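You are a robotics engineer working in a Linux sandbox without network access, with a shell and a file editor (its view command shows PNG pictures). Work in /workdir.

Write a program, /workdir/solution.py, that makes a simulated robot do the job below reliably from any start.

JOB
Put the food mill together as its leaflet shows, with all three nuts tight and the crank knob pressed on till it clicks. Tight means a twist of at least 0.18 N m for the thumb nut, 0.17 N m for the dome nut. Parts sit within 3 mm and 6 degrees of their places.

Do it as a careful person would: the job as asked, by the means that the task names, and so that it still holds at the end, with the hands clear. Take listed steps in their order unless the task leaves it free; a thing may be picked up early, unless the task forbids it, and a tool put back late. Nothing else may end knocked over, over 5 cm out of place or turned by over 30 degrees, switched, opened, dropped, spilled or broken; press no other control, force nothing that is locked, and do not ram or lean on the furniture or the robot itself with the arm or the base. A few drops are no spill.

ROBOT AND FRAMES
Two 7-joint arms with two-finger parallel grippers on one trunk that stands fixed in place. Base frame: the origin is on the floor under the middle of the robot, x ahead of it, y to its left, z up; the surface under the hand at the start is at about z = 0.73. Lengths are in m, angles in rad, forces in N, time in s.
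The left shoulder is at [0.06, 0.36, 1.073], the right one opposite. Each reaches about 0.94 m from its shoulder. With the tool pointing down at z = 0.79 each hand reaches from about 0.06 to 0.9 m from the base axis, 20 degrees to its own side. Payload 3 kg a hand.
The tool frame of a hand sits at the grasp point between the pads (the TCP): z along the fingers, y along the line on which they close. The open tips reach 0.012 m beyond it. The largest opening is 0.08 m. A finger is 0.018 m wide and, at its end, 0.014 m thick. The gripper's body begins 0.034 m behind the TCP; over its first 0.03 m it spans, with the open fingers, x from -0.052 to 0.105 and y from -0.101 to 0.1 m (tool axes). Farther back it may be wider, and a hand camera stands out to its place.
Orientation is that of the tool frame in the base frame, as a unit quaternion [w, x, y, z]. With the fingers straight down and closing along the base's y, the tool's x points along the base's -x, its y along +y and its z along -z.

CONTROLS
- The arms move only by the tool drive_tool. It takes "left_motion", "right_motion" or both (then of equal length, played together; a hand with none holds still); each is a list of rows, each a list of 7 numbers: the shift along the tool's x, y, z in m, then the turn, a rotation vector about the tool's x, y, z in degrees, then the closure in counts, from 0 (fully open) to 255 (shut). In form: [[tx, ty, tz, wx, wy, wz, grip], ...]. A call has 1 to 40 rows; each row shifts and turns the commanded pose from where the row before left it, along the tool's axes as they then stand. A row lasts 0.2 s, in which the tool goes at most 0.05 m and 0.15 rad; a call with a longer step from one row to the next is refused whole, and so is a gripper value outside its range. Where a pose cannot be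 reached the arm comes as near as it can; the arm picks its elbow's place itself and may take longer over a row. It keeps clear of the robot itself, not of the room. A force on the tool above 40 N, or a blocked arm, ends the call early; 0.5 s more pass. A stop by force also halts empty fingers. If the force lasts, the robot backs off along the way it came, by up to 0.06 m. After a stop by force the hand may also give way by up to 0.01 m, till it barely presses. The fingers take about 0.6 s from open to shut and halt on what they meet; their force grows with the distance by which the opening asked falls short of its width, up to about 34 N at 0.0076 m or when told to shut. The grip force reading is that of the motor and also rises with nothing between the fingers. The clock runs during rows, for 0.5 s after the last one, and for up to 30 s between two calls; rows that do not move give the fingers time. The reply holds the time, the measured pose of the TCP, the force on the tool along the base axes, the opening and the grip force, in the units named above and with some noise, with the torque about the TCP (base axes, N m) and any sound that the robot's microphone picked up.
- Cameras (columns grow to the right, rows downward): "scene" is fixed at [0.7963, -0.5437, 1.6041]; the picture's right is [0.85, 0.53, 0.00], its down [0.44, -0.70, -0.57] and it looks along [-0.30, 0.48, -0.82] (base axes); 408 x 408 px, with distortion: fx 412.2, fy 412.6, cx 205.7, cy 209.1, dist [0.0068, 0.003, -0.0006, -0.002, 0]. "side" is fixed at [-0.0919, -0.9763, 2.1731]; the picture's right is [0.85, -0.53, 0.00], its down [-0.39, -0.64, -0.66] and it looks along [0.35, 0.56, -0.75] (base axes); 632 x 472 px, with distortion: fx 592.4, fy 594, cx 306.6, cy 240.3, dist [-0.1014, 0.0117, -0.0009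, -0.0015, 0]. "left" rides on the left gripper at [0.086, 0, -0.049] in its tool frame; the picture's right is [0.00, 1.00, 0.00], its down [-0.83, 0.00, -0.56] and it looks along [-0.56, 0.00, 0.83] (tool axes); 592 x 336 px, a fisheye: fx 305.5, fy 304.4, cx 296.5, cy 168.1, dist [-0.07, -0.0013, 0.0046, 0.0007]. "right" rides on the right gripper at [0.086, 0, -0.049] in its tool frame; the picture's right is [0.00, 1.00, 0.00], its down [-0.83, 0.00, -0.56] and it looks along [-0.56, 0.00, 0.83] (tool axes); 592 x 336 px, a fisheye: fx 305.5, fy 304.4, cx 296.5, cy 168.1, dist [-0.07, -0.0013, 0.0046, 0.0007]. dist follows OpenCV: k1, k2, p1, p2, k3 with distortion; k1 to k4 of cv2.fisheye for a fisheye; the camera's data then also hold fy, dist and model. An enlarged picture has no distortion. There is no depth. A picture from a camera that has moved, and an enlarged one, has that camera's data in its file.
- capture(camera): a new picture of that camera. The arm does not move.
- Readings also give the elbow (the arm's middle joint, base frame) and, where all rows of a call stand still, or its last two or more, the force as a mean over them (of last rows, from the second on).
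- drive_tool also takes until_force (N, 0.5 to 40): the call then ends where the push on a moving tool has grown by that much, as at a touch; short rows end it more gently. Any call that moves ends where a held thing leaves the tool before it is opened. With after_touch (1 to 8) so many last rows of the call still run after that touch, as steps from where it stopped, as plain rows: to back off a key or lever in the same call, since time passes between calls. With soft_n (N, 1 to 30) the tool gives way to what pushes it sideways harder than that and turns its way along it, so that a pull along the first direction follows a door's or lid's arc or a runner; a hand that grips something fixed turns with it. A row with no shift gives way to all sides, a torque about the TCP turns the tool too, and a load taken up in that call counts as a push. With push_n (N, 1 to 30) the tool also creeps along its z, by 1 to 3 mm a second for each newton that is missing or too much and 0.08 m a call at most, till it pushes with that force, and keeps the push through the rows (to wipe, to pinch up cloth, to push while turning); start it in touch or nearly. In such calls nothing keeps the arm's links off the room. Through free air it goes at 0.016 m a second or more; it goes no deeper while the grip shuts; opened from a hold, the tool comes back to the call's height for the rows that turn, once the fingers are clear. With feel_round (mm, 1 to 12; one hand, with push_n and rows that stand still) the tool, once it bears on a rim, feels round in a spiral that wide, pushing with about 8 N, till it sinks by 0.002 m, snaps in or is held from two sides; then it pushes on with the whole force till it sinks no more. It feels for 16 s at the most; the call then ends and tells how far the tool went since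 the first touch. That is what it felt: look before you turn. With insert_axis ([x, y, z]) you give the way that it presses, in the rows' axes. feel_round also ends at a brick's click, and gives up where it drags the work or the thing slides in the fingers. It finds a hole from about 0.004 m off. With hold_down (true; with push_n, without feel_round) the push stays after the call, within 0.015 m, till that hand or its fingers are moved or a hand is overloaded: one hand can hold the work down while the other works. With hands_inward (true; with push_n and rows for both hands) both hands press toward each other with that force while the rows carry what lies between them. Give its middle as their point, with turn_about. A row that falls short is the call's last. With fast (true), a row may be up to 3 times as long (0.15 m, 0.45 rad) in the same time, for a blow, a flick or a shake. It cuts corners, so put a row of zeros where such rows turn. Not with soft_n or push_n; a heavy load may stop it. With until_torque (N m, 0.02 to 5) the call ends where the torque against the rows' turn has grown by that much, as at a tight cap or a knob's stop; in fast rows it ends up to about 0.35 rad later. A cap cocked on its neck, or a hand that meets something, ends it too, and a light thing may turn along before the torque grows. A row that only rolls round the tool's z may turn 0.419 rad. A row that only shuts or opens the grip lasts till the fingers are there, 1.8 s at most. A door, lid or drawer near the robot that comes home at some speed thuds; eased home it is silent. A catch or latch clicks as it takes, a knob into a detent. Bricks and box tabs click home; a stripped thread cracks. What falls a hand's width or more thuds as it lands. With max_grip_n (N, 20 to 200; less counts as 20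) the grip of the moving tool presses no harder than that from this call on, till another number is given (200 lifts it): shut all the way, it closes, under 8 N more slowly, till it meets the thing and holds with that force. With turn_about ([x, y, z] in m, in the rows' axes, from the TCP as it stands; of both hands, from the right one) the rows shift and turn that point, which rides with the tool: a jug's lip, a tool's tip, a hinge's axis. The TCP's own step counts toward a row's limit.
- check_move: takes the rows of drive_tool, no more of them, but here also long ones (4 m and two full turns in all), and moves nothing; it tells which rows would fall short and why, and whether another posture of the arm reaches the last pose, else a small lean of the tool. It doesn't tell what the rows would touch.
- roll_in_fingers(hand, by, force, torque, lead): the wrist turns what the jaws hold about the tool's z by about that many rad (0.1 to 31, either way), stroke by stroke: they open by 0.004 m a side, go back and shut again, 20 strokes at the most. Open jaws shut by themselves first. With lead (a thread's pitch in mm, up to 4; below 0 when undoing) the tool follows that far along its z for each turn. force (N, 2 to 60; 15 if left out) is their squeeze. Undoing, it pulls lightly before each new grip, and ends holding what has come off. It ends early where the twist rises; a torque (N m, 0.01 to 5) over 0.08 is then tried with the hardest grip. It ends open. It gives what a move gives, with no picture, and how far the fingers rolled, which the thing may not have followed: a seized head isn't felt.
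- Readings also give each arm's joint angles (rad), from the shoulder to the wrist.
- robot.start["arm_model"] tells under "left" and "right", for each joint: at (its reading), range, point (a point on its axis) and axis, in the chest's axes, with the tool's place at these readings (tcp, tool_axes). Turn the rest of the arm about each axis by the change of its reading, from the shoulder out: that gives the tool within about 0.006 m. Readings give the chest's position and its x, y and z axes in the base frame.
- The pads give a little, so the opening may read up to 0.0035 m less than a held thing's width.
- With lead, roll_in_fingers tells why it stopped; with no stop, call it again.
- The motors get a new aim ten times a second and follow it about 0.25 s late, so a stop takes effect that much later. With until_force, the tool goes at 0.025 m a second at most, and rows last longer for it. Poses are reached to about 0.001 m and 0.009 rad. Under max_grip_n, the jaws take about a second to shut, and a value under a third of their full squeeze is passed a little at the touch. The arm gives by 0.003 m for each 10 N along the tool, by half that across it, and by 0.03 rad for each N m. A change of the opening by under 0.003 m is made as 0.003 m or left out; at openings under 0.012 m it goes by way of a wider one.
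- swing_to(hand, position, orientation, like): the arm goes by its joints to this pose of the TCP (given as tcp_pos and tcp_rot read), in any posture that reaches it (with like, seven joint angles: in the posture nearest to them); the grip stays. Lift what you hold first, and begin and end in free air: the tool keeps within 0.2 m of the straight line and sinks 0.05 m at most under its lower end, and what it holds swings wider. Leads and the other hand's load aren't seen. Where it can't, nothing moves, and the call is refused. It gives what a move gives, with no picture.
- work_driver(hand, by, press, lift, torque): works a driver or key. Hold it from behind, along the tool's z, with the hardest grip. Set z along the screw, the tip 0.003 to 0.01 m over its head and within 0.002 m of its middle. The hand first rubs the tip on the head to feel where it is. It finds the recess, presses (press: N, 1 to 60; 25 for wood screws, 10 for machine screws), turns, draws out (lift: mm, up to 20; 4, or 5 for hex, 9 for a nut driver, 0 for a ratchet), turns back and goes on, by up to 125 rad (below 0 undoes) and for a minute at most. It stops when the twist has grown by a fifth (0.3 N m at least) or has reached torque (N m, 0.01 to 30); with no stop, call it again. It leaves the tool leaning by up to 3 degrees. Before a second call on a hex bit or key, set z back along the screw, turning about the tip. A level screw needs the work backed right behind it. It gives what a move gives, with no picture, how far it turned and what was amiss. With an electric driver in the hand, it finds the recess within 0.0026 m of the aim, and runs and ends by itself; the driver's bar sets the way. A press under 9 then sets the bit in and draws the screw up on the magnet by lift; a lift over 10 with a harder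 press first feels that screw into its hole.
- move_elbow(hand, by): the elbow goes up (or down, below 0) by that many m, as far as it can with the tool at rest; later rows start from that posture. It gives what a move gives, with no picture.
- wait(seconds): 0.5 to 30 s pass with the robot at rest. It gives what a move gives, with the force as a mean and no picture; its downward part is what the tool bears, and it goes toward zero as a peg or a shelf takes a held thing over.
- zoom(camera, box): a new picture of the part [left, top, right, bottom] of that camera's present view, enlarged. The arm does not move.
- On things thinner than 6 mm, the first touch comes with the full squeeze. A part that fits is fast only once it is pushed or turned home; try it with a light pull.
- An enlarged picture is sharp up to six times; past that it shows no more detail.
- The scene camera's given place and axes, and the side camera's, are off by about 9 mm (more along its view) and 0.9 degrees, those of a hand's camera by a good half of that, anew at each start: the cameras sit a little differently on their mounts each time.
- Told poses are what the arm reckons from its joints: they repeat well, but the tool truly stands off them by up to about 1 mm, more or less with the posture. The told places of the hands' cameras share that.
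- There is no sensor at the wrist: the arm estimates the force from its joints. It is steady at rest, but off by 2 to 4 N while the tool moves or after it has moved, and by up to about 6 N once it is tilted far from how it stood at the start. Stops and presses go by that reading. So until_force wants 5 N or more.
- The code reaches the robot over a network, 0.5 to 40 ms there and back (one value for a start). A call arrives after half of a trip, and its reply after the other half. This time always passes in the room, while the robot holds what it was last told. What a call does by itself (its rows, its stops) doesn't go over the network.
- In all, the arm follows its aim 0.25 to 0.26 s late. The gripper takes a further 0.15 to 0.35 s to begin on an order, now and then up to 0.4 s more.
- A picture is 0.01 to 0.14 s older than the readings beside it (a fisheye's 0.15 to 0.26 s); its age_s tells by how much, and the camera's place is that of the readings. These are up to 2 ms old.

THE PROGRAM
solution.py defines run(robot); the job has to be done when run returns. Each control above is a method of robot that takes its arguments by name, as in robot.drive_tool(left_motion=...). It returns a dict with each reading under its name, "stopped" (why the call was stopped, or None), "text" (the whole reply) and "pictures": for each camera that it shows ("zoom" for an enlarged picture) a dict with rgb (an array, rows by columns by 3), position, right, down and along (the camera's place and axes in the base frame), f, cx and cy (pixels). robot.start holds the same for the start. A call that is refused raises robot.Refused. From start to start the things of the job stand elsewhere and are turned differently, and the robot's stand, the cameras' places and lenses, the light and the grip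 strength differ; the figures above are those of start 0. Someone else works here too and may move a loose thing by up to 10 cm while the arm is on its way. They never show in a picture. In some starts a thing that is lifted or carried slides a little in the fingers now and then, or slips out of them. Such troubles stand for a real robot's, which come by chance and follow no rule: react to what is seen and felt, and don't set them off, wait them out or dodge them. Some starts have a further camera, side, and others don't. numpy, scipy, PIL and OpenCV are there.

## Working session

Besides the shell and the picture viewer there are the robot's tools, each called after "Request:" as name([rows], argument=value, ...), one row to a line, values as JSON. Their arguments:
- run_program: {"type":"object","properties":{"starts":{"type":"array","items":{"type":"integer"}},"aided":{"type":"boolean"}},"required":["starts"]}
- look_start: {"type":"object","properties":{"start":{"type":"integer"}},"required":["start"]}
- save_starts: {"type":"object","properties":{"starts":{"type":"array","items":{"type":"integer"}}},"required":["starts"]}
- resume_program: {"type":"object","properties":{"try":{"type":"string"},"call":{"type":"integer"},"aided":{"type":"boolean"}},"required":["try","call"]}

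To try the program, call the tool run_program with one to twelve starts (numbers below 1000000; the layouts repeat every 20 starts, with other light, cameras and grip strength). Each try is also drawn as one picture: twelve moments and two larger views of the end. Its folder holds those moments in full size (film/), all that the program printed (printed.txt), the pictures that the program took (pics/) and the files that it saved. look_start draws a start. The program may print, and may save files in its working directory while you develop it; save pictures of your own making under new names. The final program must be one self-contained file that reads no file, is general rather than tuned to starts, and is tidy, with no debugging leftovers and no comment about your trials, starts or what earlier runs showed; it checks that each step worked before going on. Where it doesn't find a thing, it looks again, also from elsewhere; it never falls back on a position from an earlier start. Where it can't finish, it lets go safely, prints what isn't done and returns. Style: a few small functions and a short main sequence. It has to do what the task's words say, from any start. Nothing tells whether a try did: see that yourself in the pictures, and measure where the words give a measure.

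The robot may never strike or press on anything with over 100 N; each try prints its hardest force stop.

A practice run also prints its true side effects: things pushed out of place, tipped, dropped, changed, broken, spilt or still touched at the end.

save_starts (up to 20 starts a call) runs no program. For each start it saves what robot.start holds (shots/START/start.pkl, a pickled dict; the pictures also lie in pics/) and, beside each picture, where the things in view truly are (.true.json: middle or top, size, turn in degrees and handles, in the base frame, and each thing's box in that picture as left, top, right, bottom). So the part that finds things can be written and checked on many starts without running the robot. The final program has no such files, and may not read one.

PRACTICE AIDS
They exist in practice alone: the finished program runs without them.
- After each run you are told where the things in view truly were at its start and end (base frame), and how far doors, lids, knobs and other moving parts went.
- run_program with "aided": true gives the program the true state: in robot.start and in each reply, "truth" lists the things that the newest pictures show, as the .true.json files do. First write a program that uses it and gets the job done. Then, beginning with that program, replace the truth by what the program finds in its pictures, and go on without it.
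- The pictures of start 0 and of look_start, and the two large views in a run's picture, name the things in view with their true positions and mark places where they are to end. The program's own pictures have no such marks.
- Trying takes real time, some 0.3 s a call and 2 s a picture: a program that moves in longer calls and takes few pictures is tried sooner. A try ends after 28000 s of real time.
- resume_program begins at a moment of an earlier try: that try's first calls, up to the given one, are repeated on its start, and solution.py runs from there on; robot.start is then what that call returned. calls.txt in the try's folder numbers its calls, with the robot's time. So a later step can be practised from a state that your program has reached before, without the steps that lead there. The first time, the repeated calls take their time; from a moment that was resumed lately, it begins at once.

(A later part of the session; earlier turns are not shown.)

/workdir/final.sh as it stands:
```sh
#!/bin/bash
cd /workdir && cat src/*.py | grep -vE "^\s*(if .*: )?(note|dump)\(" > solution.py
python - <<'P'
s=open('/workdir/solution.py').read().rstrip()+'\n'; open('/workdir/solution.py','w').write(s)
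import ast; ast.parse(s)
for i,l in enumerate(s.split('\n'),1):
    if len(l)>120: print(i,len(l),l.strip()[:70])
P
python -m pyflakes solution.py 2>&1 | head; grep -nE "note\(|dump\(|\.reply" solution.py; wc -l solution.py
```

```bash
cd /workdir && cp solution.py /tmp/sol_keep.py && ./final.sh; diff /tmp/sol_keep.py solution.py; cp /tmp/sol_keep.py solution.py; md5sum solution.py
```

```text
python3.13: No module named pyflakes
1479 solution.py
543,544c543,544
<     def roll(self, by, torque):
<         self.read(self.robot.roll_in_fingers(hand=self.side, by=by, force=15, torque=torque, lead=1))
---
>     def roll(self, by, force, torque):
>         self.read(self.robot.roll_in_fingers(hand=self.side, by=by, force=force, torque=torque, lead=1))
1280a1281,1284
> # The twist is felt only roughly, so a nut has to stand twice well over what is asked; less if the fingers slip first.
> TIGHT = 0.35, 0.35, 0.35, 0.3, 0.3, 0.26, 0.26
> 
> 
1295c1299
< def stroke(hand, tool, by, torque):
---
> def stroke(hand, tool, by, force, torque):
1297c1301
<     hand.roll(by, torque)
---
>     hand.roll(by, force, torque)
1307,1309c1311,1313
< def screw_down(hand, tool, stretch, hard_strokes):
<     """Runs a nut down in stretches of so many rad, and tells whether it became tight."""
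<     if not any(stroke(hand, tool, stretch, 0.21) for _ in range(75 // stretch)):
---
> def screw_down(hand, tool, stretch):
>     """Runs a nut down in stretches of so many rad, draws it up with the hardest grip, and tells whether it is tight."""
>     if not any(stroke(hand, tool, stretch, 15, 0.21) for _ in range(75 // stretch)):
1311,1313c1315,1320
<     for _ in range(hard_strokes):  # the twist is felt only roughly, so the nut is drawn up till the fingers slip on it
<         stroke(hand, tool, 0.8, 0.5)
<     return True
---
>     stops = 0
>     for torque in TIGHT:
>         stops += stroke(hand, tool, 1, 60, torque)
>         if stops == 2:
>             return True
>     return False
1327c1334
<     tight = screw_down(hand, reach_round(bench, part, pose, hand.bearing(pose) + 100), 5, 2)
---
>     tight = screw_down(hand, reach_round(bench, part, pose, hand.bearing(pose) + 100), 5)
1362c1369
<         tight = screw_down(right, tool, 1, 4)
---
>         tight = screw_down(right, tool, 1)
369085a01139c991af35ba5bae03c1c6  solution.py
```

```bash
cd /workdir && sed -n 1,760p solution.py
```

```text
"""Assembles the food mill in the order of its leaflet.

Every part is found by fitting the edges of its model to pictures of the hand cameras.
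Lengths are in mm, angles in degrees, and poses are 4 x 4 matrices in the base frame.
"""
import itertools
from contextlib import suppress
from dataclasses import dataclass, replace
from functools import reduce

import cv2
import numpy as np
from scipy import ndimage
from scipy.spatial import cKDTree
from scipy.spatial.transform import Rotation


class Trouble(Exception):
    """A step did not work."""


# ---------------------------------------------------------------- poses

def shift(x=0.0, y=0.0, z=0.0):
    pose = np.eye(4)
    pose[:3, 3] = x, y, z
    return pose


def turn(x=0.0, y=0.0, z=0.0):
    """The turn by a rotation vector."""
    pose = np.eye(4)
    pose[:3, :3] = Rotation.from_rotvec([x, y, z], degrees=True).as_matrix()
    return pose


def rotvec(pose):
    return Rotation.from_matrix(pose[:3, :3]).as_rotvec(degrees=True)


def placed(pose, place):
    """The same orientation at another place."""
    pose = pose.copy()
    pose[:3, 3] = place
    return pose


def moved(pose, points):
    return np.asarray(points) @ pose[:3, :3].T + pose[:3, 3]


def apart(pose, other):
    return norm(pose[:3, 3] - other[:3, 3])


def unit(vectors):
    return vectors / (np.linalg.norm(vectors, axis=-1, keepdims=True) + 1e-12)


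def angle(a, b):
    return np.degrees(np.arccos(np.clip(np.dot(a, b), -1, 1)))


def tipping(a, b):
    """The least turn from one direction to another."""
    return turn(*unit(np.cross(a, b)) * angle(a, b))


def grid(*axes):
    return np.stack(np.meshgrid(*axes, indexing='ij'), -1).reshape(-1, len(axes)).astype(float)


inv, norm = np.linalg.inv, np.linalg.norm
UP = np.array([0.0, 0.0, 1.0])
DOWN = turn(y=180)


# ---------------------------------------------------------------- models

def sheet(net):
    """The triangles of a net of points."""
    a, b, c, d = net[:-1, :-1], net[1:, :-1], net[1:, 1:], net[:-1, 1:]
    faces = np.concatenate([np.stack(corners, 2).reshape(-1, 3, 3) for corners in ((a, b, c), (a, c, d))])
    return faces[norm(np.cross(faces[:, 1] - faces[:, 0], faces[:, 2] - faces[:, 0]), axis=1) > 1e-6]


def loft(outline, profile, x=0.0, y=0.0):
    """A closed outline, scaled and raised by each (scale, height) of the profile."""
    ring = np.array([*outline, outline[0]], float)
    return sheet(np.array([np.c_[ring * scale + (x, y), np.full(len(ring), z)] for scale, z in profile]))


def lathe(profile, x=0.0, y=0.0, sides=32):
    around = (np.arange(sides) + 0.5) * 2 * np.pi / sides
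    return loft(np.c_[np.cos(around), np.sin(around)] * (1 + 3.3 / sides ** 2), profile, x, y)


def prism(outline, low, high, x=0.0, y=0.0):
    return loft(outline, [(0, low), (1, low), (1, high), (0, high)], x, y)


def block(x0, x1, y0, y1, z0, z1):
    corners = np.array([(-1, -1), (1, -1), (1, 1), (-1, 1)]) * ((x1 - x0) / 2, (y1 - y0) / 2)
    return prism(corners, z0, z1, (x0 + x1) / 2, (y0 + y1) / 2)


class Shape:
    """A model: its triangles, and points along every edge that can show in a picture."""

    def __init__(self, *solids, wires=(), spacing=2.0):
        self.faces = np.concatenate([np.zeros((0, 3, 3)), *solids])
        edges = {(tuple(a), tuple(b)): [] for a, b in wires}
        for face in self.faces.round(5).tolist():
            for a, b, c in (face, face[1:] + face[:1], face[2:] + face[:2]):
                edges.setdefault(tuple(sorted((tuple(a), tuple(b)))), []).append(c)
        rows = []
        for (a, b), tips in edges.items():
            a, b = np.array(a), np.array(b)
            along, length = unit(b - a), norm(b - a)
            wings = np.array((tips * 2)[:2] if tips else [a, a]) - a
            wings = unit(wings - np.outer(wings @ along, along))
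            bend = 180 - angle(*wings)
            count = max(1, round(length / spacing)) * (bend > 1)
            rows += [(a + (b - a) * (i + 0.5) / count, along, wings, bend > 38, length / count) for i in range(count)]
        self.points, self.tangents, self.wings, self.sharp, self.lengths = map(np.array, zip(*rows))
        self.radius = norm(self.points, axis=1).max()

    def edges(self, pose, eye, screens=()):
        """The creases and outlines that the eye sees: points, directions and lengths."""
        local = moved(inv(pose), eye)
        sides = np.einsum('ij,ikj->ik', np.cross(self.tangents, self.points - local), self.wings)
        shown = np.flatnonzero(self.sharp | (sides[:, 0] * sides[:, 1] > 0))
        points = moved(pose, self.points[shown])
        seen = ~hidden(points, eye, np.concatenate([moved(pose, self.faces), *screens]))
        return points[seen], self.tangents[shown[seen]] @ pose[:3, :3].T, self.lengths[shown[seen]]


def lowest(shape, pose):
    return moved(pose, shape.points)[:, 2].min()


def hidden(points, eye, faces):
    """Which points lie behind one of the triangles."""
    faces = faces - eye
    planes = np.cross(faces, np.roll(faces, -1, axis=1))
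    volume = np.einsum('ij,ij->i', planes[:, 0], faces[:, 2])
    usable = np.abs(volume) > 1e-3
    a, b, c = (planes[usable] / volume[usable, None, None]).transpose(1, 0, 2)
    rays = points - eye
    rays -= 0.4 * unit(rays)
    u, v, w = rays @ a.T, rays @ b.T, rays @ c.T
    return ((u >= 0) & (v >= 0) & (w >= 0) & (u + v + w > 1)).any(axis=1)


# ---------------------------------------------------------------- the parts of the mill

def pin(radius, low, high, x=0.0, y=0.0):
    return lathe([(radius, low), (radius, high - 1.1), (radius - 1, high), (0, high)], x, y, 16)


def blade(start):
    return sheet(np.array([[moved(turn(z=start + 130.5 * part), point)
                            for point in ((12, 0, -31), (55.9, 0, 29.5 * part - 47.2))]
                           for part in np.linspace(0, 1, 25)]))


def crank_outline():
    corners = [(38.8, 2.6), (-38.5, 5.3), (-38.5, -5.3), (38.8, -2.6)]
    return [moved(shift(*corner) @ turn(z=90 * k + step), (5.6, 0, 0))[:2]
            for k, corner in enumerate(corners) for step in np.linspace(0, 90, 5)]


def leaning(*tilts, step=20):
    """Orientations of a round part with its axis at those tilts."""
    return [turn(z=way) @ turn(y=tilt) for tilt in tilts
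            for way in np.linspace(0, 360, max(1, round(360 / step * np.sin(np.radians(tilt)))), endpoint=False)]


def spun(step, span=360, tilts=((0, 0),)):
    """Orientations of a part that is not round, tilted by each roll and pitch."""
    return [turn(z=yaw) @ turn(y=pitch) @ turn(x=roll) for roll, pitch in tilts for yaw in np.arange(0, span, step)]


SQUARE = [(1, 1), (-1, 1), (-1, -1), (1, -1)]
LUGS = [block(-13.3, 13.3, side * 100.6 - 11.9, side * 100.6 + 11.9, 120, 123) for side in (-1, 1)]
STUDS = [pin(2.95, 123, 139, y=side * 100) for side in (-1, 1)]
HOPPER = Shape(lathe([(51.7, 46), (51.7, 48.3), (60.9, 48.3), (88.7, 120), (91.9, 120), (63.3, 46), (51.7, 46)],
                     sides=64),
               block(-178.5, -105.5, -11, 11, 105.4, 115.2), *LUGS, *STUDS, spacing=3)
HUB = Shape(lathe([(8.8, 0), (8.8, 15.9), (4.8, 15.9), (3.5, 14.7), (3.5, 2)]))
DISC = Shape(lathe([(0, -2.5), (59.9, -2.5), (59.9, 0), (0, 0)], sides=64), HUB.faces)
ROTOR = Shape(blade(0.5), blade(180.5), block(-3.9, 3.9, -3.9, 3.9, 36, 45.9), pin(2.95, 45.9, 55),
              lathe([(0, -50), (3.2, -50), (3.2, -35), (12.3, -35), (12.3, -26.3), (6, -26.3), (6, 36), (0, 36)]))
BAR = Shape(block(-112.7, 112.7, -13.7, 13.7, -5.9, 0),
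            *[lathe([(radius, -5.9), (radius, 0)], x) for radius, x in ((3.8, -100), (9.45, 0), (3.8, 100))], spacing=3)
BARRED_HOPPER = Shape(HOPPER.faces, moved(shift(z=129) @ turn(z=90), BAR.faces), spacing=3)
BUSH = Shape(lathe([(6.4, 7.5), (12.45, 7.5), (12.45, -1), (9, -1), (9, -6.5), (8, -7.5), (6.4, -7.5), (6.4, 7.5)]))
THUMB_NUT = Shape(lathe([(3.3, 7.5), (12.7, 7.5), (12.7, -3.4), (7, -3.4), (7, -7.4), (3.3, -7.4), (3.3, 7.5)]))
CRANK = Shape(prism(crank_outline(), -9.9, 0), loft(SQUARE, [(4.27, -9.9), (4.27, 0)], -33), pin(4, 0, 20, 34.8))
DOME_NUT = Shape(lathe([(3.3, 2), (3.3, -8.5), (12.1, -8.5), (12.1, 2.2), (11.2, 2.3), (9.4, 5.6), (5.6, 7.6),
                        (0, 8.4)]))
KNOB = Shape(lathe([(0, -1), (4.25, -1), (4.25, -21), (10.9, -21), (10.9, -0.5), (13.9, 7.2), (13.8, 16),
                    (12.6, 18.5), (9.4, 20.6), (0, 20.6)]))
RIBS = [(120, 75, 4, 45), (70, 75, 4, 45), (-5, 60, 20, 5), (-5, -60, 20, 5), (-70, 110, 20, 3), (-70, 85, 20, 4),
        (-70, 45, 20, 5)]
PARTS_BOARD = Shape(block(-165, 165, -145, 145, -10, 0), lathe([(9, 0), (9, 18), (3.6, 18)], 95, -75, 16),
                    *[block(x - dx, x + dx, y - dy, y + dy, 0, 8) for x, y, dx, dy in RIBS], spacing=3)
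TABLE, BOARD = 730.0, 740.0


@dataclass(eq=False)
class Part:
    """A part and how it is handled."""
    name: str
    shape: Shape
    tint: str
    sketches: list  # the orientations in which it is first looked for
    rests: list  # the orientations that it may lie in
    seat: np.ndarray  # its pose in the hopper's frame
    host: 'Part' = None  # the part that it sits on
    holds: list = ()  # where the pads may take it to fit it, and how wide it is there
    entry: float = 0  # how far over its seat it first meets the mill
    proud: float = 1.5  # how far over its seat it may stop when it is set on
    spare_holds: list = ()  # where else they may take it to lay it down anew
    fold: int = 12  # in how many ways it fits its seat
    skew: int = 0  # how far the hand may lean against it while fitting it
    topples: int = 40  # the tilt beyond which it does not fall back on its foot
    floors: tuple = (TABLE, BOARD + 8)  # the range of heights that its lowest edge may have

    @property
    def round(self):
        return self.fold > 2

    @property
    def small(self):
        return self.shape.radius < 30


def holds(width, x, z, step=15):
    return [(shift(x, 0, z) @ turn(z=way), width) for way in range(0, 360, step)]


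def side_holds(width, x, z):
    return [(shift(x, 0, z) @ turn(x=side) @ hold, width) for side in (-90, 90) for hold, _ in holds(width, 0, 4, 180)]


ROUGH, TUMBLED = leaning(0, 50, 90, 180, step=60), leaning(*range(0, 181, 18))
hopper = Part('hopper', HOPPER, 'grey', spun(360), spun(4), np.eye(4), fold=1, floors=(TABLE + 46,))
sieve_disc = Part('sieve disc', DISC, 'grey', leaning(0, 15, step=30), leaning(0, 8, 16, 24, step=12), shift(z=51),
                  hopper, holds(18, 0, 14), 78, skew=20)
paddle_rotor = Part('paddle rotor', ROTOR, 'grey', spun(20, 180) + spun(20, 360, [(0, 118)]),
                    spun(8, 180, grid((0, -20, 20), (0, -15, 15))) + spun(8, 360, grid((0, -10, 10), (108, 120))),
                    shift(z=102) @ turn(z=90), sieve_disc, holds(12, 0, 22), 15, fold=2, skew=20, topples=55)
cross_bar = Part('cross bar', BAR, 'red', spun(4, 180), spun(3, 180, grid((0,), (0, -5, 5))), shift(z=129) @ turn(z=90),
                 hopper, holds(28, -30, -0.8, 180) + holds(28, 30, -0.8, 180), 34, fold=2, skew=10)
bearing_bush = Part('bearing bush', BUSH, 'white', ROUGH, TUMBLED, shift(z=130), hopper, holds(25, 0, 4.6), 34)
thumb_nuts = [Part('thumb nut', THUMB_NUT, 'black', ROUGH, TUMBLED, shift(0, y, 136.5), hopper, holds(25.5, 0, 1.5),
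                   10, 6.4) for y in (100, -100)]
crank_arm = Part('crank arm', CRANK, 'grey', spun(10, 360) + spun(10, 180, [(90, 0)]),
                 spun(8, 360, [*grid((0, -20, 20, -90, 90), (0, -14, 14)), (0, -28), (0, 28)]),
                 shift(33, 0, 148), paddle_rotor, holds(21, -27, -3.5, 180), 19, fold=1,
                 spare_holds=[*holds(19, -5, -3.5, 180), *holds(18, 15, -3.5, 180), *holds(8, 34.8, 11, 30),
                              *side_holds(10, -15, -5), *side_holds(10, 10, -5)])
dome_nut = Part('dome nut', DOME_NUT, 'gold', ROUGH, TUMBLED, shift(z=156.5),
                paddle_rotor, holds(24.5, 0, -2.3), 9, 6.6)
crank_knob = Part('crank knob', KNOB, 'black', ROUGH, leaning(0, 65, 84, 105, 180, step=15), shift(67.8, 0, 169),
                  crank_arm, holds(28, 0, 11.5), 20, 3, topples=22)


# ---------------------------------------------------------------- pictures

def sample(image, pixels):
    """The image's values at an array of (column, row) pairs; zero outside."""
    flat = pixels.reshape(-1, 2).astype(np.float32)
    padded = np.resize(flat, (len(flat) // 512 + 1, 512, 2))
    values = cv2.remap(image, padded, None, cv2.INTER_LINEAR)
    return values.reshape(-1, *image.shape[2:])[:len(flat)].reshape(pixels.shape[:-1] + image.shape[2:])


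def edge_field(rgb):
    """For each pixel the edge through it: its doubled angle, with a length from 0 to 1."""
    image = cv2.GaussianBlur(np.sqrt(rgb.astype(np.float32) + 10), (0, 0), 1.0)
    gx, gy = (cv2.Sobel(image, -1, dx, 1 - dx, scale=1 / 8) for dx in (1, 0))
    strength = np.sqrt((gx ** 2 + gy ** 2).sum(2)) + 1e-6
    floor = 0.06 + 2 * np.percentile(strength, 30)
    field = np.dstack([(gx ** 2 - gy ** 2).sum(2), (2 * gx * gy).sum(2)])
    return field / (strength * np.hypot(strength, floor + cv2.GaussianBlur(strength, (0, 0), 2.5)))[..., None]


def tint_masks(rgb):
    """Where the picture has each colour, with the bench top taken as white."""
    balanced = cv2.GaussianBlur(rgb.astype(np.float32), (0, 0), 1) / np.percentile(rgb, 88, axis=(0, 1)) + 0.02
    r, g, b = balanced.transpose(2, 0, 1)
    grey, red, yellow = b > 0.78 * r, g < 0.68 * r, b < 0.63 * g
    return {'grey': grey, 'white': grey & (g > 0.5), 'black': grey & (g < 0.5), 'red': red & ~yellow,
            'gold': yellow & ~red, 'wood': ~(grey | red | yellow)}


class View:
    """An enlarged picture, the pose of its camera, and what hides things in it."""

    def __init__(self, picture, camera, screens=()):
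        self.rgb, self.camera, self.eye, self.screens = picture['rgb'], camera, camera[:3, 3], list(screens)
        self.focal, self.middle = picture['f'], np.array([picture['cx'], picture['cy']])
        self.fields, self.tints, self.clear = {0: edge_field(self.rgb)}, tint_masks(self.rgb), self.beside(screens)

    def tint(self, name):
        return self.tints[name].astype(np.float32)

    def pixels(self, points):
        local = (points - self.eye) @ self.camera[:3, :3]
        return local[..., :2] / np.maximum(local[..., 2:], 1) * self.focal + self.middle

    def scale(self, point):
        """Pixels for each mm at that point."""
        return self.focal / max(30, (point - self.eye) @ self.camera[:3, 2])

    def beside(self, solids):
        """The pixels that the solids leave clear."""
        mask = np.pad(np.ones(np.subtract(self.rgb.shape[:2], 2), np.float32), 1)
        faces = np.concatenate([np.zeros((0, 3, 3)), *solids])
        for face in self.pixels(faces[((faces - self.eye) @ self.camera[:3, 2] > 5).all(1)]):
            cv2.fillConvexPoly(mask, face.astype(np.int32), 0)
        return cv2.erode(mask, np.ones((9, 9)))

    def blank_out(self, solids):
        """Takes known things out of the picture."""
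< truncated lines 328-480 >
...def __init__(self, robot, side):
        self.robot, self.side, self.grip, self.mount = robot, side, 0, CAMERA
        self.sign = 1 if side == 'left' else -1
        self.shoulder = np.array([60, 360 * self.sign, 1073])
        self.home = tool_pose((330, 620 * self.sign, 1100), 0)
        self.load, self.clicked = None, False
        self.read(robot.start)
        self.posture = list(self.joints)

    def read(self, reply):
        w, *xyz = reply[self.side + '_tcp_rot']
        self.pose = shift(*np.multiply(reply[self.side + '_tcp_pos'], 1000))
        self.pose[:3, :3] = Rotation.from_quat([*xyz, w]).as_matrix()
        self.opening, self.stopped = reply[self.side + '_opening'] * 1000, reply.get('stopped')
        self.joints = reply[self.side + '_joint angles']
        self.clicked |= any(sound in str(reply.get('heard')) for sound in ('snap', 'click'))
        return reply

    def yaw_and_lean(self, pose):
        """A tool's orientation as a yaw within the wrist's range, followed by a lean."""
        lean, least = rotvec(tipping(-UP, pose[:3, 2])), -180 - 65 * self.sign
        return (rotvec(turn(*-lean) @ pose @ DOWN)[2] - least) % 360 + least, lean

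    def rows(self, poses, stride, sweep):
        """The rows of drive_tool that lead through the poses."""
        path = [self.pose]
        for start, goal in zip([self.pose, *poses], poses):
            (yaw0, lean0), (yaw1, lean1) = self.yaw_and_lean(start), self.yaw_and_lean(goal)
            way = goal[:3, 3] - start[:3, 3]
            if abs(yaw1 - yaw0) > 350:
                yaw1 -= 360 * np.sign(yaw1 - yaw0)
            count = int(max(norm(way) / stride, (abs(yaw1 - yaw0) + norm(lean1 - lean0)) / sweep)) + 1
            for part in np.arange(1, count + 1) / count:
                path.append(shift(*start[:3, 3] + part * way) @ turn(*lean0 + part * (lean1 - lean0))
                            @ turn(z=yaw0 + part * (yaw1 - yaw0)) @ DOWN)
        steps = [inv(a) @ b for a, b in zip(path, path[1:])]
        return [[*(step[:3, 3] / 1000).tolist(), *rotvec(step).tolist(), self.grip] for step in steps]

    def still(self, count):
        return [[0, 0, 0, 0, 0, 0, self.grip]] * count

    def drive(self, rows, **guards):
        for first in range(0, len(rows), 40):
            self.read(self.robot.drive_tool(**{self.side + '_motion': rows[first:first + 40]}, **guards))
            if self.stopped:
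                if self.load and 'left the tool' in self.stopped:
                    raise Trouble(f'the {self.load.part.name} has slipped out of the fingers')
                return

    def move(self, *poses, stride=35.0, **guards):
        self.drive(self.rows(poses, stride, 8) + self.still(3), **guards)

    def feel(self, goal):
        """Moves slowly, and stops at a touch."""
        self.move(goal, stride=2, until_force=7)

    def push(self, way, force, **options):
        self.drive(self.still(4), push_n=force, insert_axis=(way @ self.pose[:3, :3]).tolist(), **options)

    def open(self, width):
        self.grip = int(np.clip(255 * (1 - width / 80), 0, 255))
        self.drive(self.still(1))

    def roll(self, by, torque):
        self.read(self.robot.roll_in_fingers(hand=self.side, by=by, force=15, torque=torque, lead=1))
        self.grip = int(255 * (1 - self.opening / 80))

    def route(self, *goals, height=TRAVEL):
        """The way through the goals: each time up, across at the height or above, and down."""
        poses = []
        for start, goal in zip([self.pose, *goals], goals):
            poses += [shift(z=max(0, height - pose[2, 3])) @ pose for pose in (start, goal)] + [goal]
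        return poses

    def arrives(self, goal):
        """Travels to the goal over the top of things, and tells whether the arm got there."""
        hang = max(0, moved(self.load.held, self.load.part.shape.points)[:, 2].max() - 40) if self.load else 0
        self.move(*self.route(goal, height=TRAVEL + hang))
        if not self.stopped and apart(self.pose, goal) > 5:
            self.move(goal)
        return not self.stopped and apart(self.pose, goal) < 5

    def travel(self, goal):
        if not self.arrives(goal):
            raise Trouble(f'the {self.side} hand did not get where it was sent')

    def park(self):
        """Goes home, and there takes up its first posture again. A cramped arm swings there by its joints."""
        if apart(self.pose, self.home) < 20:
            return
        if not self.arrives(self.home):
            self.move(shift(z=80) @ self.pose)
        if self.pose[2, 3] > TRAVEL:
            with suppress(self.robot.Refused):
                self.read(self.robot.swing_to(hand=self.side, position=(self.home[:3, 3] / 1000).tolist(),
                                              orientation=[0, 0, 1, 0], like=self.posture))
        if apart(self.pose, self.home) > 20:
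            raise Trouble(f'the {self.side} hand did not get home')

    def stretch(self, pose):
        """How far the wrist is from the shoulder with the tool at that pose."""
        x, y, z = (self.shoulder - pose[:3, 3]) @ pose[:3, :3]
        return np.hypot(np.hypot(x, y) - 88, z + 210)

    def bearing(self, pose):
        x, y, _ = pose[:3, 3] - self.shoulder
        return np.degrees(np.arctan2(y, x))

    def reaches(self, *goals):
        if max(map(self.stretch, goals)) > 712:
            return False
        rows = self.rows(self.route(*goals), 400, 90)
        return 'would fall short' not in self.robot.check_move(**{self.side + '_motion': rows})['text']

    def awkward(self, tool):
        """A cost for poses near the ends of the arm's reach and of its wrist's range."""
        yaw = (self.bearing(tool) - self.yaw_and_lean(tool)[0]) * self.sign
        return abs(yaw - 10) / 40 + max(0, abs(yaw - 45) - 125) / 4 + max(0, self.stretch(tool) - 685) ** 2 / 50

    def crowding(self, tool, opening, obstacles):
        """A cost for all that the hand and the forearm come too near to, at that pose and on the way in."""
        margins = np.array([3] * 6 + [10] * 6)[:, None]
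        cost = ((1 - gaps(tool, opening, obstacles, 50) / margins).clip(0) ** 2).max(0).sum()
        backward = moved(tipping(-UP, tool[:3, 2]) @ turn(z=self.bearing(tool)), (-88, 0, 0))
        wrist = moved(tool, (0, 0, -210)) + backward
        corners = moved(tool, np.concatenate([grid(*box.reshape(3, 2)) for box in hand_blocks(opening)[6:]]))
        low = min(corners[:, 2].min(), wrist[2] - 65)
        by_forearm = obstacles[norm((obstacles - wrist)[:, :2], axis=1) < 165, 2].max(initial=0)
        cost += (1 - norm(obstacles - wrist, axis=1) / 80).clip(0).sum() + 0.8 * max(0, by_forearm + 60 - wrist[2])
        return cost + 10 * max(0, TABLE + 5 - low)

    def zoom(self, column, row, half):
        half = int(np.clip(half, 45, 168))
        left = int(np.clip(column - half, 0, 592 - 2 * half))
        top = int(np.clip(row - half, 0, 336 - 2 * half))
        reply = self.robot.zoom(camera=self.side, box=[left, top, left + 2 * half, top + 2 * half])
        picture = reply['pictures']['zoom']
        left, _, right = np.linalg.svd(np.transpose([picture['right'], picture['down'], picture['along']]))
        self.pose[:3, :3] = left @ right @ CAMERA[:3, :3].T
        return picture

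    def look(self, point, radius):
        """An enlarged picture of what lies within the radius of the point."""
        local = moved(inv(self.pose @ self.mount), point)
        off = np.arctan2(norm(local[:2]), local[2])
        column, row = (296, 168) + 305 * off * (1 - 0.07 * off ** 2) * unit(local[:2])
        picture = self.zoom(column, row, 320 * np.arctan(radius / norm(local)))
        fingers = [block(*box + np.tile((-0.6, 0.6), 3)) for box in hand_blocks(self.opening)[:7]]
        screens = [moved(self.pose, np.concatenate(fingers))]
        if self.load and norm(point - self.pose[:3, 3]) > 40:
            screens.append(moved(self.pose @ self.load.held, self.load.part.shape.faces))
        return View(picture, self.pose @ self.mount, screens)

    def calibrate(self):
        """Finds how the camera sits on its mount, from the edges of the open fingers."""
        finger = np.array(FINGER_EDGES) + (0, self.opening / 2, 0)
        fingers = Shape(wires=[*finger, *finger * (1, -1, 1)], spacing=0.7)
        views = [View(self.zoom(296 + side * 145, 281, 55), CAMERA) for side in (-1, 1)]
        steps = np.arange(-14, 14.1, 1.5)
        guesses = [search(fingers, [np.eye(4)], views, grid(steps, steps, steps), blur)[0][1]
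                   for blur in (0.5, 0.8, 1.2)]
        pose, share = max((refine(fingers, guess, views, 1.5, 0.15, (1e-7,) * 6) for guess in guesses),
                          key=lambda fit: fit[1])
        self.mount = inv(pose) @ CAMERA
        return share


# ---------------------------------------------------------------- the survey of the bench

CORNER, CELL, CELLS = np.array([200, -480]), 2.0, (380, 520)
HEIGHTS = np.r_[728:790:3, 791:1005:5]


def from_plan(view, z):
    """The homography from the bench's plan at height z to the picture."""
    lens = np.array([[view.focal, 0, view.middle[0]], [0, view.focal, view.middle[1]], [0, 0, 1]])
    return lens @ view.camera[:3, :3].T @ np.c_[(0, CELL, 0), (CELL, 0, 0), (*CORNER, z) - view.eye]


def agreement(views):
    """For each height and each cell of the plan, how well the pictures agree on a pattern there."""
    layers = []
    for view in views:
        grey = cv2.GaussianBlur(np.log(view.rgb.mean(2, dtype=np.float32) + 15), (0, 0), 1.2)
        detail = grey - cv2.GaussianBlur(grey, (0, 0), 3.5)
        detail /= np.sqrt(cv2.GaussianBlur(detail ** 2, (0, 0), 3) + 0.015 ** 2)
        layers.append(np.dstack([detail, detail ** 2, np.ones_like(detail)]) * view.clear[..., None])
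    scores = []
    for z in HEIGHTS:
        total, squares, count = cv2.split(sum(
            cv2.warpPerspective(layer, from_plan(view, z), CELLS[::-1], flags=cv2.INTER_LINEAR | cv2.WARP_INVERSE_MAP)
            for view, layer in zip(views, layers)))
        scores.append(cv2.GaussianBlur((total ** 2 - squares) / np.maximum(count * (count - 1), 12), (0, 0), 1.5))
    return np.array(scores)


def point_cloud(views):
    """Patches where the pictures agree best along their rays, and do not show bare wood behind."""
    scores = agreement(views)
    kept = scores > 0.25
    k, i, j = np.nonzero(kept)
    points = np.c_[CORNER + CELL * np.c_[i, j], HEIGHTS[k]]
    shown, best, wood = 0, 0, 0
    for view in views:
        rivals = reduce(np.maximum, (cv2.warpPerspective(score, from_plan(view, z), view.rgb.shape[1::-1])
                                     for score, z in zip(scores, HEIGHTS)))
        layers = np.dstack([view.clear, rivals, cv2.erode(view.tint('wood'), np.ones((7, 7)))])
        clear, rival, bare = sample(layers, view.pixels(points)).T
        shown, best, wood = shown + clear, best + clear * (scores[kept] > 0.9 * rival), wood + clear * bare
    kept[k, i, j] = (shown > 3.5) & (best >= 0.75 * shown) & (wood < 0.5)
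    patches = ndimage.label(kept, np.ones((3, 3, 3)))[0][k, i, j]
    return points[(patches > 0) & (np.bincount(patches)[patches] > 12 + (points[:, 2] - 780).clip(0))]


def surfaces(views):
    """Points on the bare white top, on the bare boards that lie on it, and all over those boards and their ribs."""
    plan = grid(np.arange(200, 840, 4), np.arange(-440, 560, 4), (0,)).reshape(160, -1, 3)
    wood, white = (ndimage.binary_opening(votes(views, [view.tint(tint) for view in views], plan + z * UP).T > 0.75)
                   for tint, z in (('wood', BOARD), ('white', TABLE)))
    patches = ndimage.label(white)[0]
    white &= np.bincount(patches.ravel())[patches] > 300
    top, boards, fits = np.zeros(wood.shape, np.uint8), np.zeros(wood.shape, np.uint8), []
    cv2.fillConvexPoly(top, cv2.convexHull(cv2.findNonZero(np.uint8(white))), 1)
    for outline in cv2.findContours(np.uint8(wood) & top, cv2.RETR_EXTERNAL, 1)[0]:
        (column, row), size, yaw = cv2.minAreaRect(outline)
        if min(size) > 15:
            cv2.fillConvexPoly(boards, np.int32(cv2.boxPoints(((column, row), np.add(size, 1), yaw)).round()), 1)
        if min(size) > 60:
            poses = [shift(*plan[round(row), round(column)] + BOARD * UP) @ turn(z=way - yaw)
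                     for way in range(0, 360, 90)]
            steps = np.arange(-30, 31, 1.5)
            fits.append(best_fit(PARTS_BOARD, poses, views, grid(steps, steps, (0,)), 2, stiff=LEVEL))
    ribs = np.concatenate([np.zeros((0, 3)),
                           *[moved(pose, PARTS_BOARD.points) for pose, share in fits if share > 0.45]])
    return plan[white] + TABLE * UP, plan[wood & (boards > 0)] + BOARD * UP, np.r_[plan[boards > 0] + BOARD * UP, ribs]


def votes(views, masks, points):
    """For each point the share of the pictures showing it in which it falls on the mask."""
    found, shown = sum(sample(np.dstack([mask * view.clear, view.clear]), view.pixels(points))
                       for view, mask in zip(views, masks)).T
    return found / np.maximum(shown, 3.5)


def rests_like(part, pose):
    """The poses that the part may have if it lies about there, either way round."""
    tolerance = 23 if part is paddle_rotor else 180 if part.round or part is hopper else 13
    return [placed(rest, pose[:3, 3]) for rest in part.rests
            if angle(abs(unit(rest[:2, 0]) @ unit(pose[:2, 0])), 1) <= tolerance]


def likely_places(part, views, things, step):
    """The places on the bench where the pictures have the part's colour and some edges."""
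    lows = [lowest(part.shape, rest) for rest in part.rests]
    heights = np.arange(min(part.floors) - max(lows), max(part.floors) - min(lows) + 5, 9)
    places = grid(np.arange(210, 830, step), np.arange(-440, 500, step), heights)
    if part is hopper:
        return places
    if not part.small:
        places = places[cKDTree(things).query(places)[0] < (45 if part is paddle_rotor else 16)]
    masks = [(cv2.blur(view.tint(part.tint), (19, 19)) > 0.3)
             & (cv2.blur(norm(view.field(1), axis=2), (23, 23)) > 0.06) for view in views]
    return places[votes(views, masks, places) > 0.6]


def facing(views, place):
    """The pictures that show the place best."""
    around = place + grid((-50, 0, 50), (-50, 0, 50), (0,))
    return sorted(views, key=lambda view: norm(view.eye - place) / 100
                  - sample(view.clear, view.pixels(around)).sum())[:5]


def tinted(part, pose, views, offsets=np.zeros(3)):
    """How well the pictures have the part's colour at that pose, or with each of the offsets."""
    masks = [view.tint(part.tint) for view in views]
    core = moved(pose, 0.8 * part.shape.points[::len(part.shape.points) // 40])
    return np.minimum(1, 0.3 + votes(views, masks, core + offsets[..., None, :]).mean(0))


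def plausible(part, pose, views):
    """How well the part at that pose agrees with the pictures' colours and with lying on the bench."""
```

```bash
cd /workdir && sed -n 1180,1472p solution.py
```

```text
    hand.load = replace(grip, tool=hand.pose, held=inv(hand.pose) @ placed(pose, now[:3, 3]))
    hand.open(0)
    bench.forget(part, pose)
    out = shift(*way_out(bench, part, pose)) @ hand.pose
    hand.move(shift(z=8) @ hand.pose, shift(z=8) @ out, shift(z=30) @ out, stride=8)
    in_hand(bench, hand)
    bench.misses.clear()


def release(hand):
    """Opens the fingers and draws them back."""
    hand.open(hand.opening + SPARE + 2)
    hand.load = None
    hand.move(hand.pose @ shift(z=-25), stride=10)
    hand.move(shift(z=40) @ hand.pose)


def lay_down(hand, tools):
    """Sets the load down at the first of the tool's poses that the arm gets to, and lets go. Gives the load's pose."""
    for tool in tools:
        if hand.reaches(tool) and hand.arrives(shift(z=25) @ tool):
            hand.feel(shift(z=-4) @ tool)
            pose = hand.pose @ hand.load.held
            release(hand)
            return pose
        if hand.stopped:
            break
    raise Trouble(f'the {hand.load.part.name} cannot be laid down')


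def recover(bench):
    """After trouble: puts back what is still held, and takes the hands home."""
    for hand in bench.hands[::-1]:
        with suppress(Trouble):
            if hand.load and hand.opening > 2:
                lay_down(hand, [hand.load.tool])
        if hand.load:
            hand.load = None
            hand.open(hand.opening + SPARE)
        if hand.pose[2, 3] < TRAVEL:
            hand.move(hand.pose @ shift(z=-35), stride=8)
            hand.move(shift(z=max(0, TRAVEL - hand.pose[2, 3])) @ hand.pose)
    for hand in bench.hands:
        with suppress(Trouble):
            hand.park()


def hover(bench, hand, way):
    """Carries the load to just over its seat, turned by way, and makes sure that the mill is still there."""
    part = hand.load.part
    for _ in range(3):
        seat = bench.seat(part) @ way
        hand.travel(seat @ shift(z=part.entry + (80 if part is paddle_rotor else 20)) @ inv(hand.load.held))
        in_hand(bench, hand)
        view = hand.look(moved(bench.mill, (0, 0, 60)), 1000)
        mill, share = bench.refine_mill(bench.mill, [view])
        if share > 0.35 and apart(mill, bench.mill) < 3:
            return seat
        look_at_seat(bench, part)
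    raise Trouble('the hopper does not stay in its place')


def lower_disc(bench, hand, seat):
    """Lowers the disc into the bowl as far as the rim lets the hand go."""
    goal, rim = seat @ inv(hand.load.held), bench.mill_points()
    goal = next(shift(z=rise) @ goal for rise in range(90) if gaps(shift(z=rise) @ goal, 30, rim).min(initial=9) > 2.5)
    hand.move(shift(z=12) @ goal, stride=10)
    hand.feel(goal)


def sinks_in(hand, seat):
    """Touches the load down at spots that spiral out from its seat, till it goes in."""
    part, to_tool = hand.load.part, inv(hand.load.held)
    height = part.entry
    for count in range(25):
        aim = seat @ shift(*moved(turn(z=137.5 * count), (0.5 * np.sqrt(count), 0, 0)))
        hand.move(aim @ shift(z=height + 3) @ to_tool, stride=10, until_force=8)
        hand.feel(aim @ shift(z=-3) @ to_tool)
        height = (inv(seat) @ hand.pose @ hand.load.held)[2, 3]
        if height < part.proud + count / 20:
            return True
        hand.move(shift(z=3) @ hand.pose)
    return False


def set_on(bench, hand, way):
    """Carries the load to the mill and sets it on its seat, turned by way."""
    part = hand.load.part
    for _ in range(3):
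        seat = hover(bench, hand, way)
        if part is sieve_disc:
            return lower_disc(bench, hand, seat)
        if sinks_in(hand, seat):
            return
        hand.move(seat @ shift(z=part.entry + 20) @ inv(hand.load.held), stride=8)
        look_at_seat(bench, part)
    raise Trouble(f'the {part.name} does not go onto its seat')


# ---------------------------------------------------------------- fastening

def reach_round(bench, part, pose, yaw):
    """Puts the right hand's open fingers round a part that stands on the mill at that pose. Gives the tool's pose."""
    hand = bench.right
    hold, width = part.holds[0]
    tool = tool_pose((*pose[:2, 3], (bench.seat(part) @ hold)[2, 3] + 9), yaw)
    hand.load = None
    hand.open(width + 12)
    if apart(hand.pose, tool) > 15:
        bench.use(hand).travel(shift(z=45) @ tool)
        hand.feel(tool)
    hand.move(tool, stride=4)
    return tool


def stroke(hand, tool, by, torque):
    """Turns a nut by so many rad, goes back to the tool's pose, and tells whether the twist rose to the torque."""
    hand.roll(by, torque)
    why = hand.stopped or ''
    if 'nothing' in why:
        raise Trouble('the nut is no longer between the fingers')
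    if by > 2:  # over a long turn the hand centres itself on the nut
        tool[:2, 3] = hand.pose[:2, 3]
    hand.move(tool)
    return 'twist' in why


def screw_down(hand, tool, stretch, hard_strokes):
    """Runs a nut down in stretches of so many rad, and tells whether it became tight."""
    if not any(stroke(hand, tool, stretch, 0.21) for _ in range(75 // stretch)):
        return False
    for _ in range(hard_strokes):  # the twist is felt only roughly, so the nut is drawn up till the fingers slip on it
        stroke(hand, tool, 0.8, 0.5)
    return True


def twirl(hand, middle, by):
    """Shuts the fingers on the nut between them, turns it by that angle about a middle yaw, and opens them."""
    place = hand.pose[:3, 3].copy()
    hand.move(tool_pose(place, middle - by / 2))
    hand.open(0)
    hand.move(tool_pose(place, middle + by / 2))
    hand.open(37)


def tighten_thumb_nut(bench, part, pose):
    hand = bench.right
    tight = screw_down(hand, reach_round(bench, part, pose, hand.bearing(pose) + 100), 5, 2)
    hand.move(shift(z=60) @ hand.pose, stride=15)
    return tight


def crank_stop(bench, aim):
    """A direction near the aim from which the left fingertips can stand in the crank's way, and the tool's pose."""
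    axis, mill = placed(np.eye(4), bench.mill[:3, 3]), bench.mill_points()
    ways = aim + np.array([0, -12, 12, -25, 25, -40])
    stops = [(way, axis @ turn(z=way) @ tool_pose((-74, 0, 150), 0, -55)) for way in ways]
    return min(stops, key=lambda stop: bench.left.crowding(stop[1], 0, mill) + abs(stop[0] - aim) / 9)


def stand_at(hand, stop):
    """Puts the fingertips at the stop, with the elbow low to leave the other arm room. Tells whether they are there."""
    hand.travel(stop @ shift(z=-110))
    hand.move(stop, stride=5, until_force=9)
    if not hand.stopped:
        with suppress(hand.robot.Refused):
            hand.read(hand.robot.move_elbow(hand=hand.side, by=-0.12))
        hand.move(stop, stride=5, until_force=9)
    return apart(hand.pose, stop) < 5


def screw_dome_nut(bench, part, pose):
    """The rotor turns with this nut, so the left hand stops the crank. A second try eases the nut first."""
    right, left, again = bench.right, bench.left, not bench.right.load
    way, stop = crank_stop(bench, left.bearing(bench.mill) + again * (next(bench.turns) - 10))
    detour = tool_pose((560, 260, 1050), way)  # the straight way passes too near the left shoulder
    tool, tight = reach_round(bench, part, pose, way + 208), False
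    left.open(0)
    left.travel(detour)
    if stand_at(left, stop):
        for _ in range(8 * again):
            twirl(right, way + 180, 56)
        tight = screw_down(right, tool, 1, 4)
    left.move(left.pose @ shift(z=-110), stride=12)
    left.travel(detour)
    left.park()
    if tight:  # the crank is turned to where the knob is easy to press on
        twirl(right, right.bearing(bench.mill) + 60, (rotvec(bench.mill)[2] - way - 19) % 360 - 180)
    right.move(shift(z=60) @ right.pose, stride=15)
    return tight


def crank_twist(bench):
    """How far the crank is turned against the rotor's square."""
    views = look_at_mill(bench, crank_arm)
    crank, rotor = (remeasure(bench, part, views) for part in (crank_arm, paddle_rotor))
    return abs((rotvec(inv(rotor) @ crank)[2] + 45) % 90 - 45)


def tighten_dome_nut(bench, part, pose):
    """A crank that is wedged beyond the play of its square jams the nut short of its seat."""
    for _ in range(3):
        if not screw_dome_nut(bench, part, pose):
            return False
        if crank_twist(bench) < 7.3:
            break
        print('The crank is wedged on its square.')
        pose = bench.seat(part)
    return True


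def press_knob(bench, part, pose):
    hand = bench.right
    if not hand.load:
        reach_round(bench, part, pose, hand.bearing(pose))
        hand.open(0)
    for force in (12, 15, 18, 21, 24, 27, 30):
        if not hand.clicked:
            hand.push(-pose[:3, 2], force)
    hand.move(shift(z=1.5) @ hand.pose)
    release(hand)
    return hand.clicked


def let_go(bench, part, pose):
    for hand in bench.hands:
        if hand.load:
            release(hand)
    return True


# ---------------------------------------------------------------- the job

def bring(bench, part, last_seen):
    """Takes the part to its seat, laying it down anew on the way if it lies badly. Gives its pose, still held."""
    for _ in range(5):
        pose, views = locate(bench, part, last_seen.get(part))
        last_seen[part] = pose
        grip, goal = plan(bench, part, pose)
        hand = grip.hand
        pick(bench, grip, views)
        if goal is not None:
            hand.clicked = False
            set_on(bench, hand, inv(bench.seat(part)) @ goal @ grip.held)
            return hand.pose @ hand.load.held
        last_seen[part] = lay_down(hand, lay_poses(bench, hand.load))
    raise Trouble(f'the {part.name} does not come to lie so that it can be fitted')


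def fit(bench, part, fasten):
    """Does one step of the leaflet, and tries again until the pictures show the part on its seat."""
    last_seen = {}

    def within(pose, loose, fastened):
        return pose is not None and norm(off_seat(bench, part, pose)) < (loose if fasten is let_go else fastened)

    for attempt in range(7):
        try:
            if attempt or bench.mill is None or part in TURNING:
                views = look_at_seat(bench, part)
            pose = measure(bench, part, views) if attempt else None
            if not within(pose, 4, 10):
                pose = last_seen[part] = bring(bench, part, last_seen)
            fast = fasten(bench, part, pose)
            pose = measure(bench, part, look_at_mill(bench, part))
            if fast and within(pose, 4, 7):
                bench.fitted[part] = inv(bench.mill) @ pose
                return
            raise Trouble(f'the {part.name} is not yet home')
        except (Trouble, bench.right.robot.Refused) as trouble:
            print(f'Trouble: {trouble}.')
            recover(bench)
    raise Trouble(f'the {part.name} could not be fitted')


STEPS = [(sieve_disc, let_go), (paddle_rotor, let_go), (cross_bar, let_go), (bearing_bush, let_go),
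         *[(nut, tighten_thumb_nut) for nut in thumb_nuts],
         (crank_arm, let_go), (dome_nut, tighten_dome_nut), (crank_knob, press_knob)]


def run(robot):
    bench = Bench(robot)
    try:
        for hand in bench.hands:
            hand.calibrate()
        bench.survey()
        for part, fasten in STEPS:
            fit(bench, part, fasten)
        print('The food mill is assembled.')
    except (Trouble, robot.Refused) as trouble:
        print(f'Giving up: {trouble}. Not fitted:',
              ', '.join(part.name for part, _ in STEPS if part not in bench.fitted))
    recover(bench)
```

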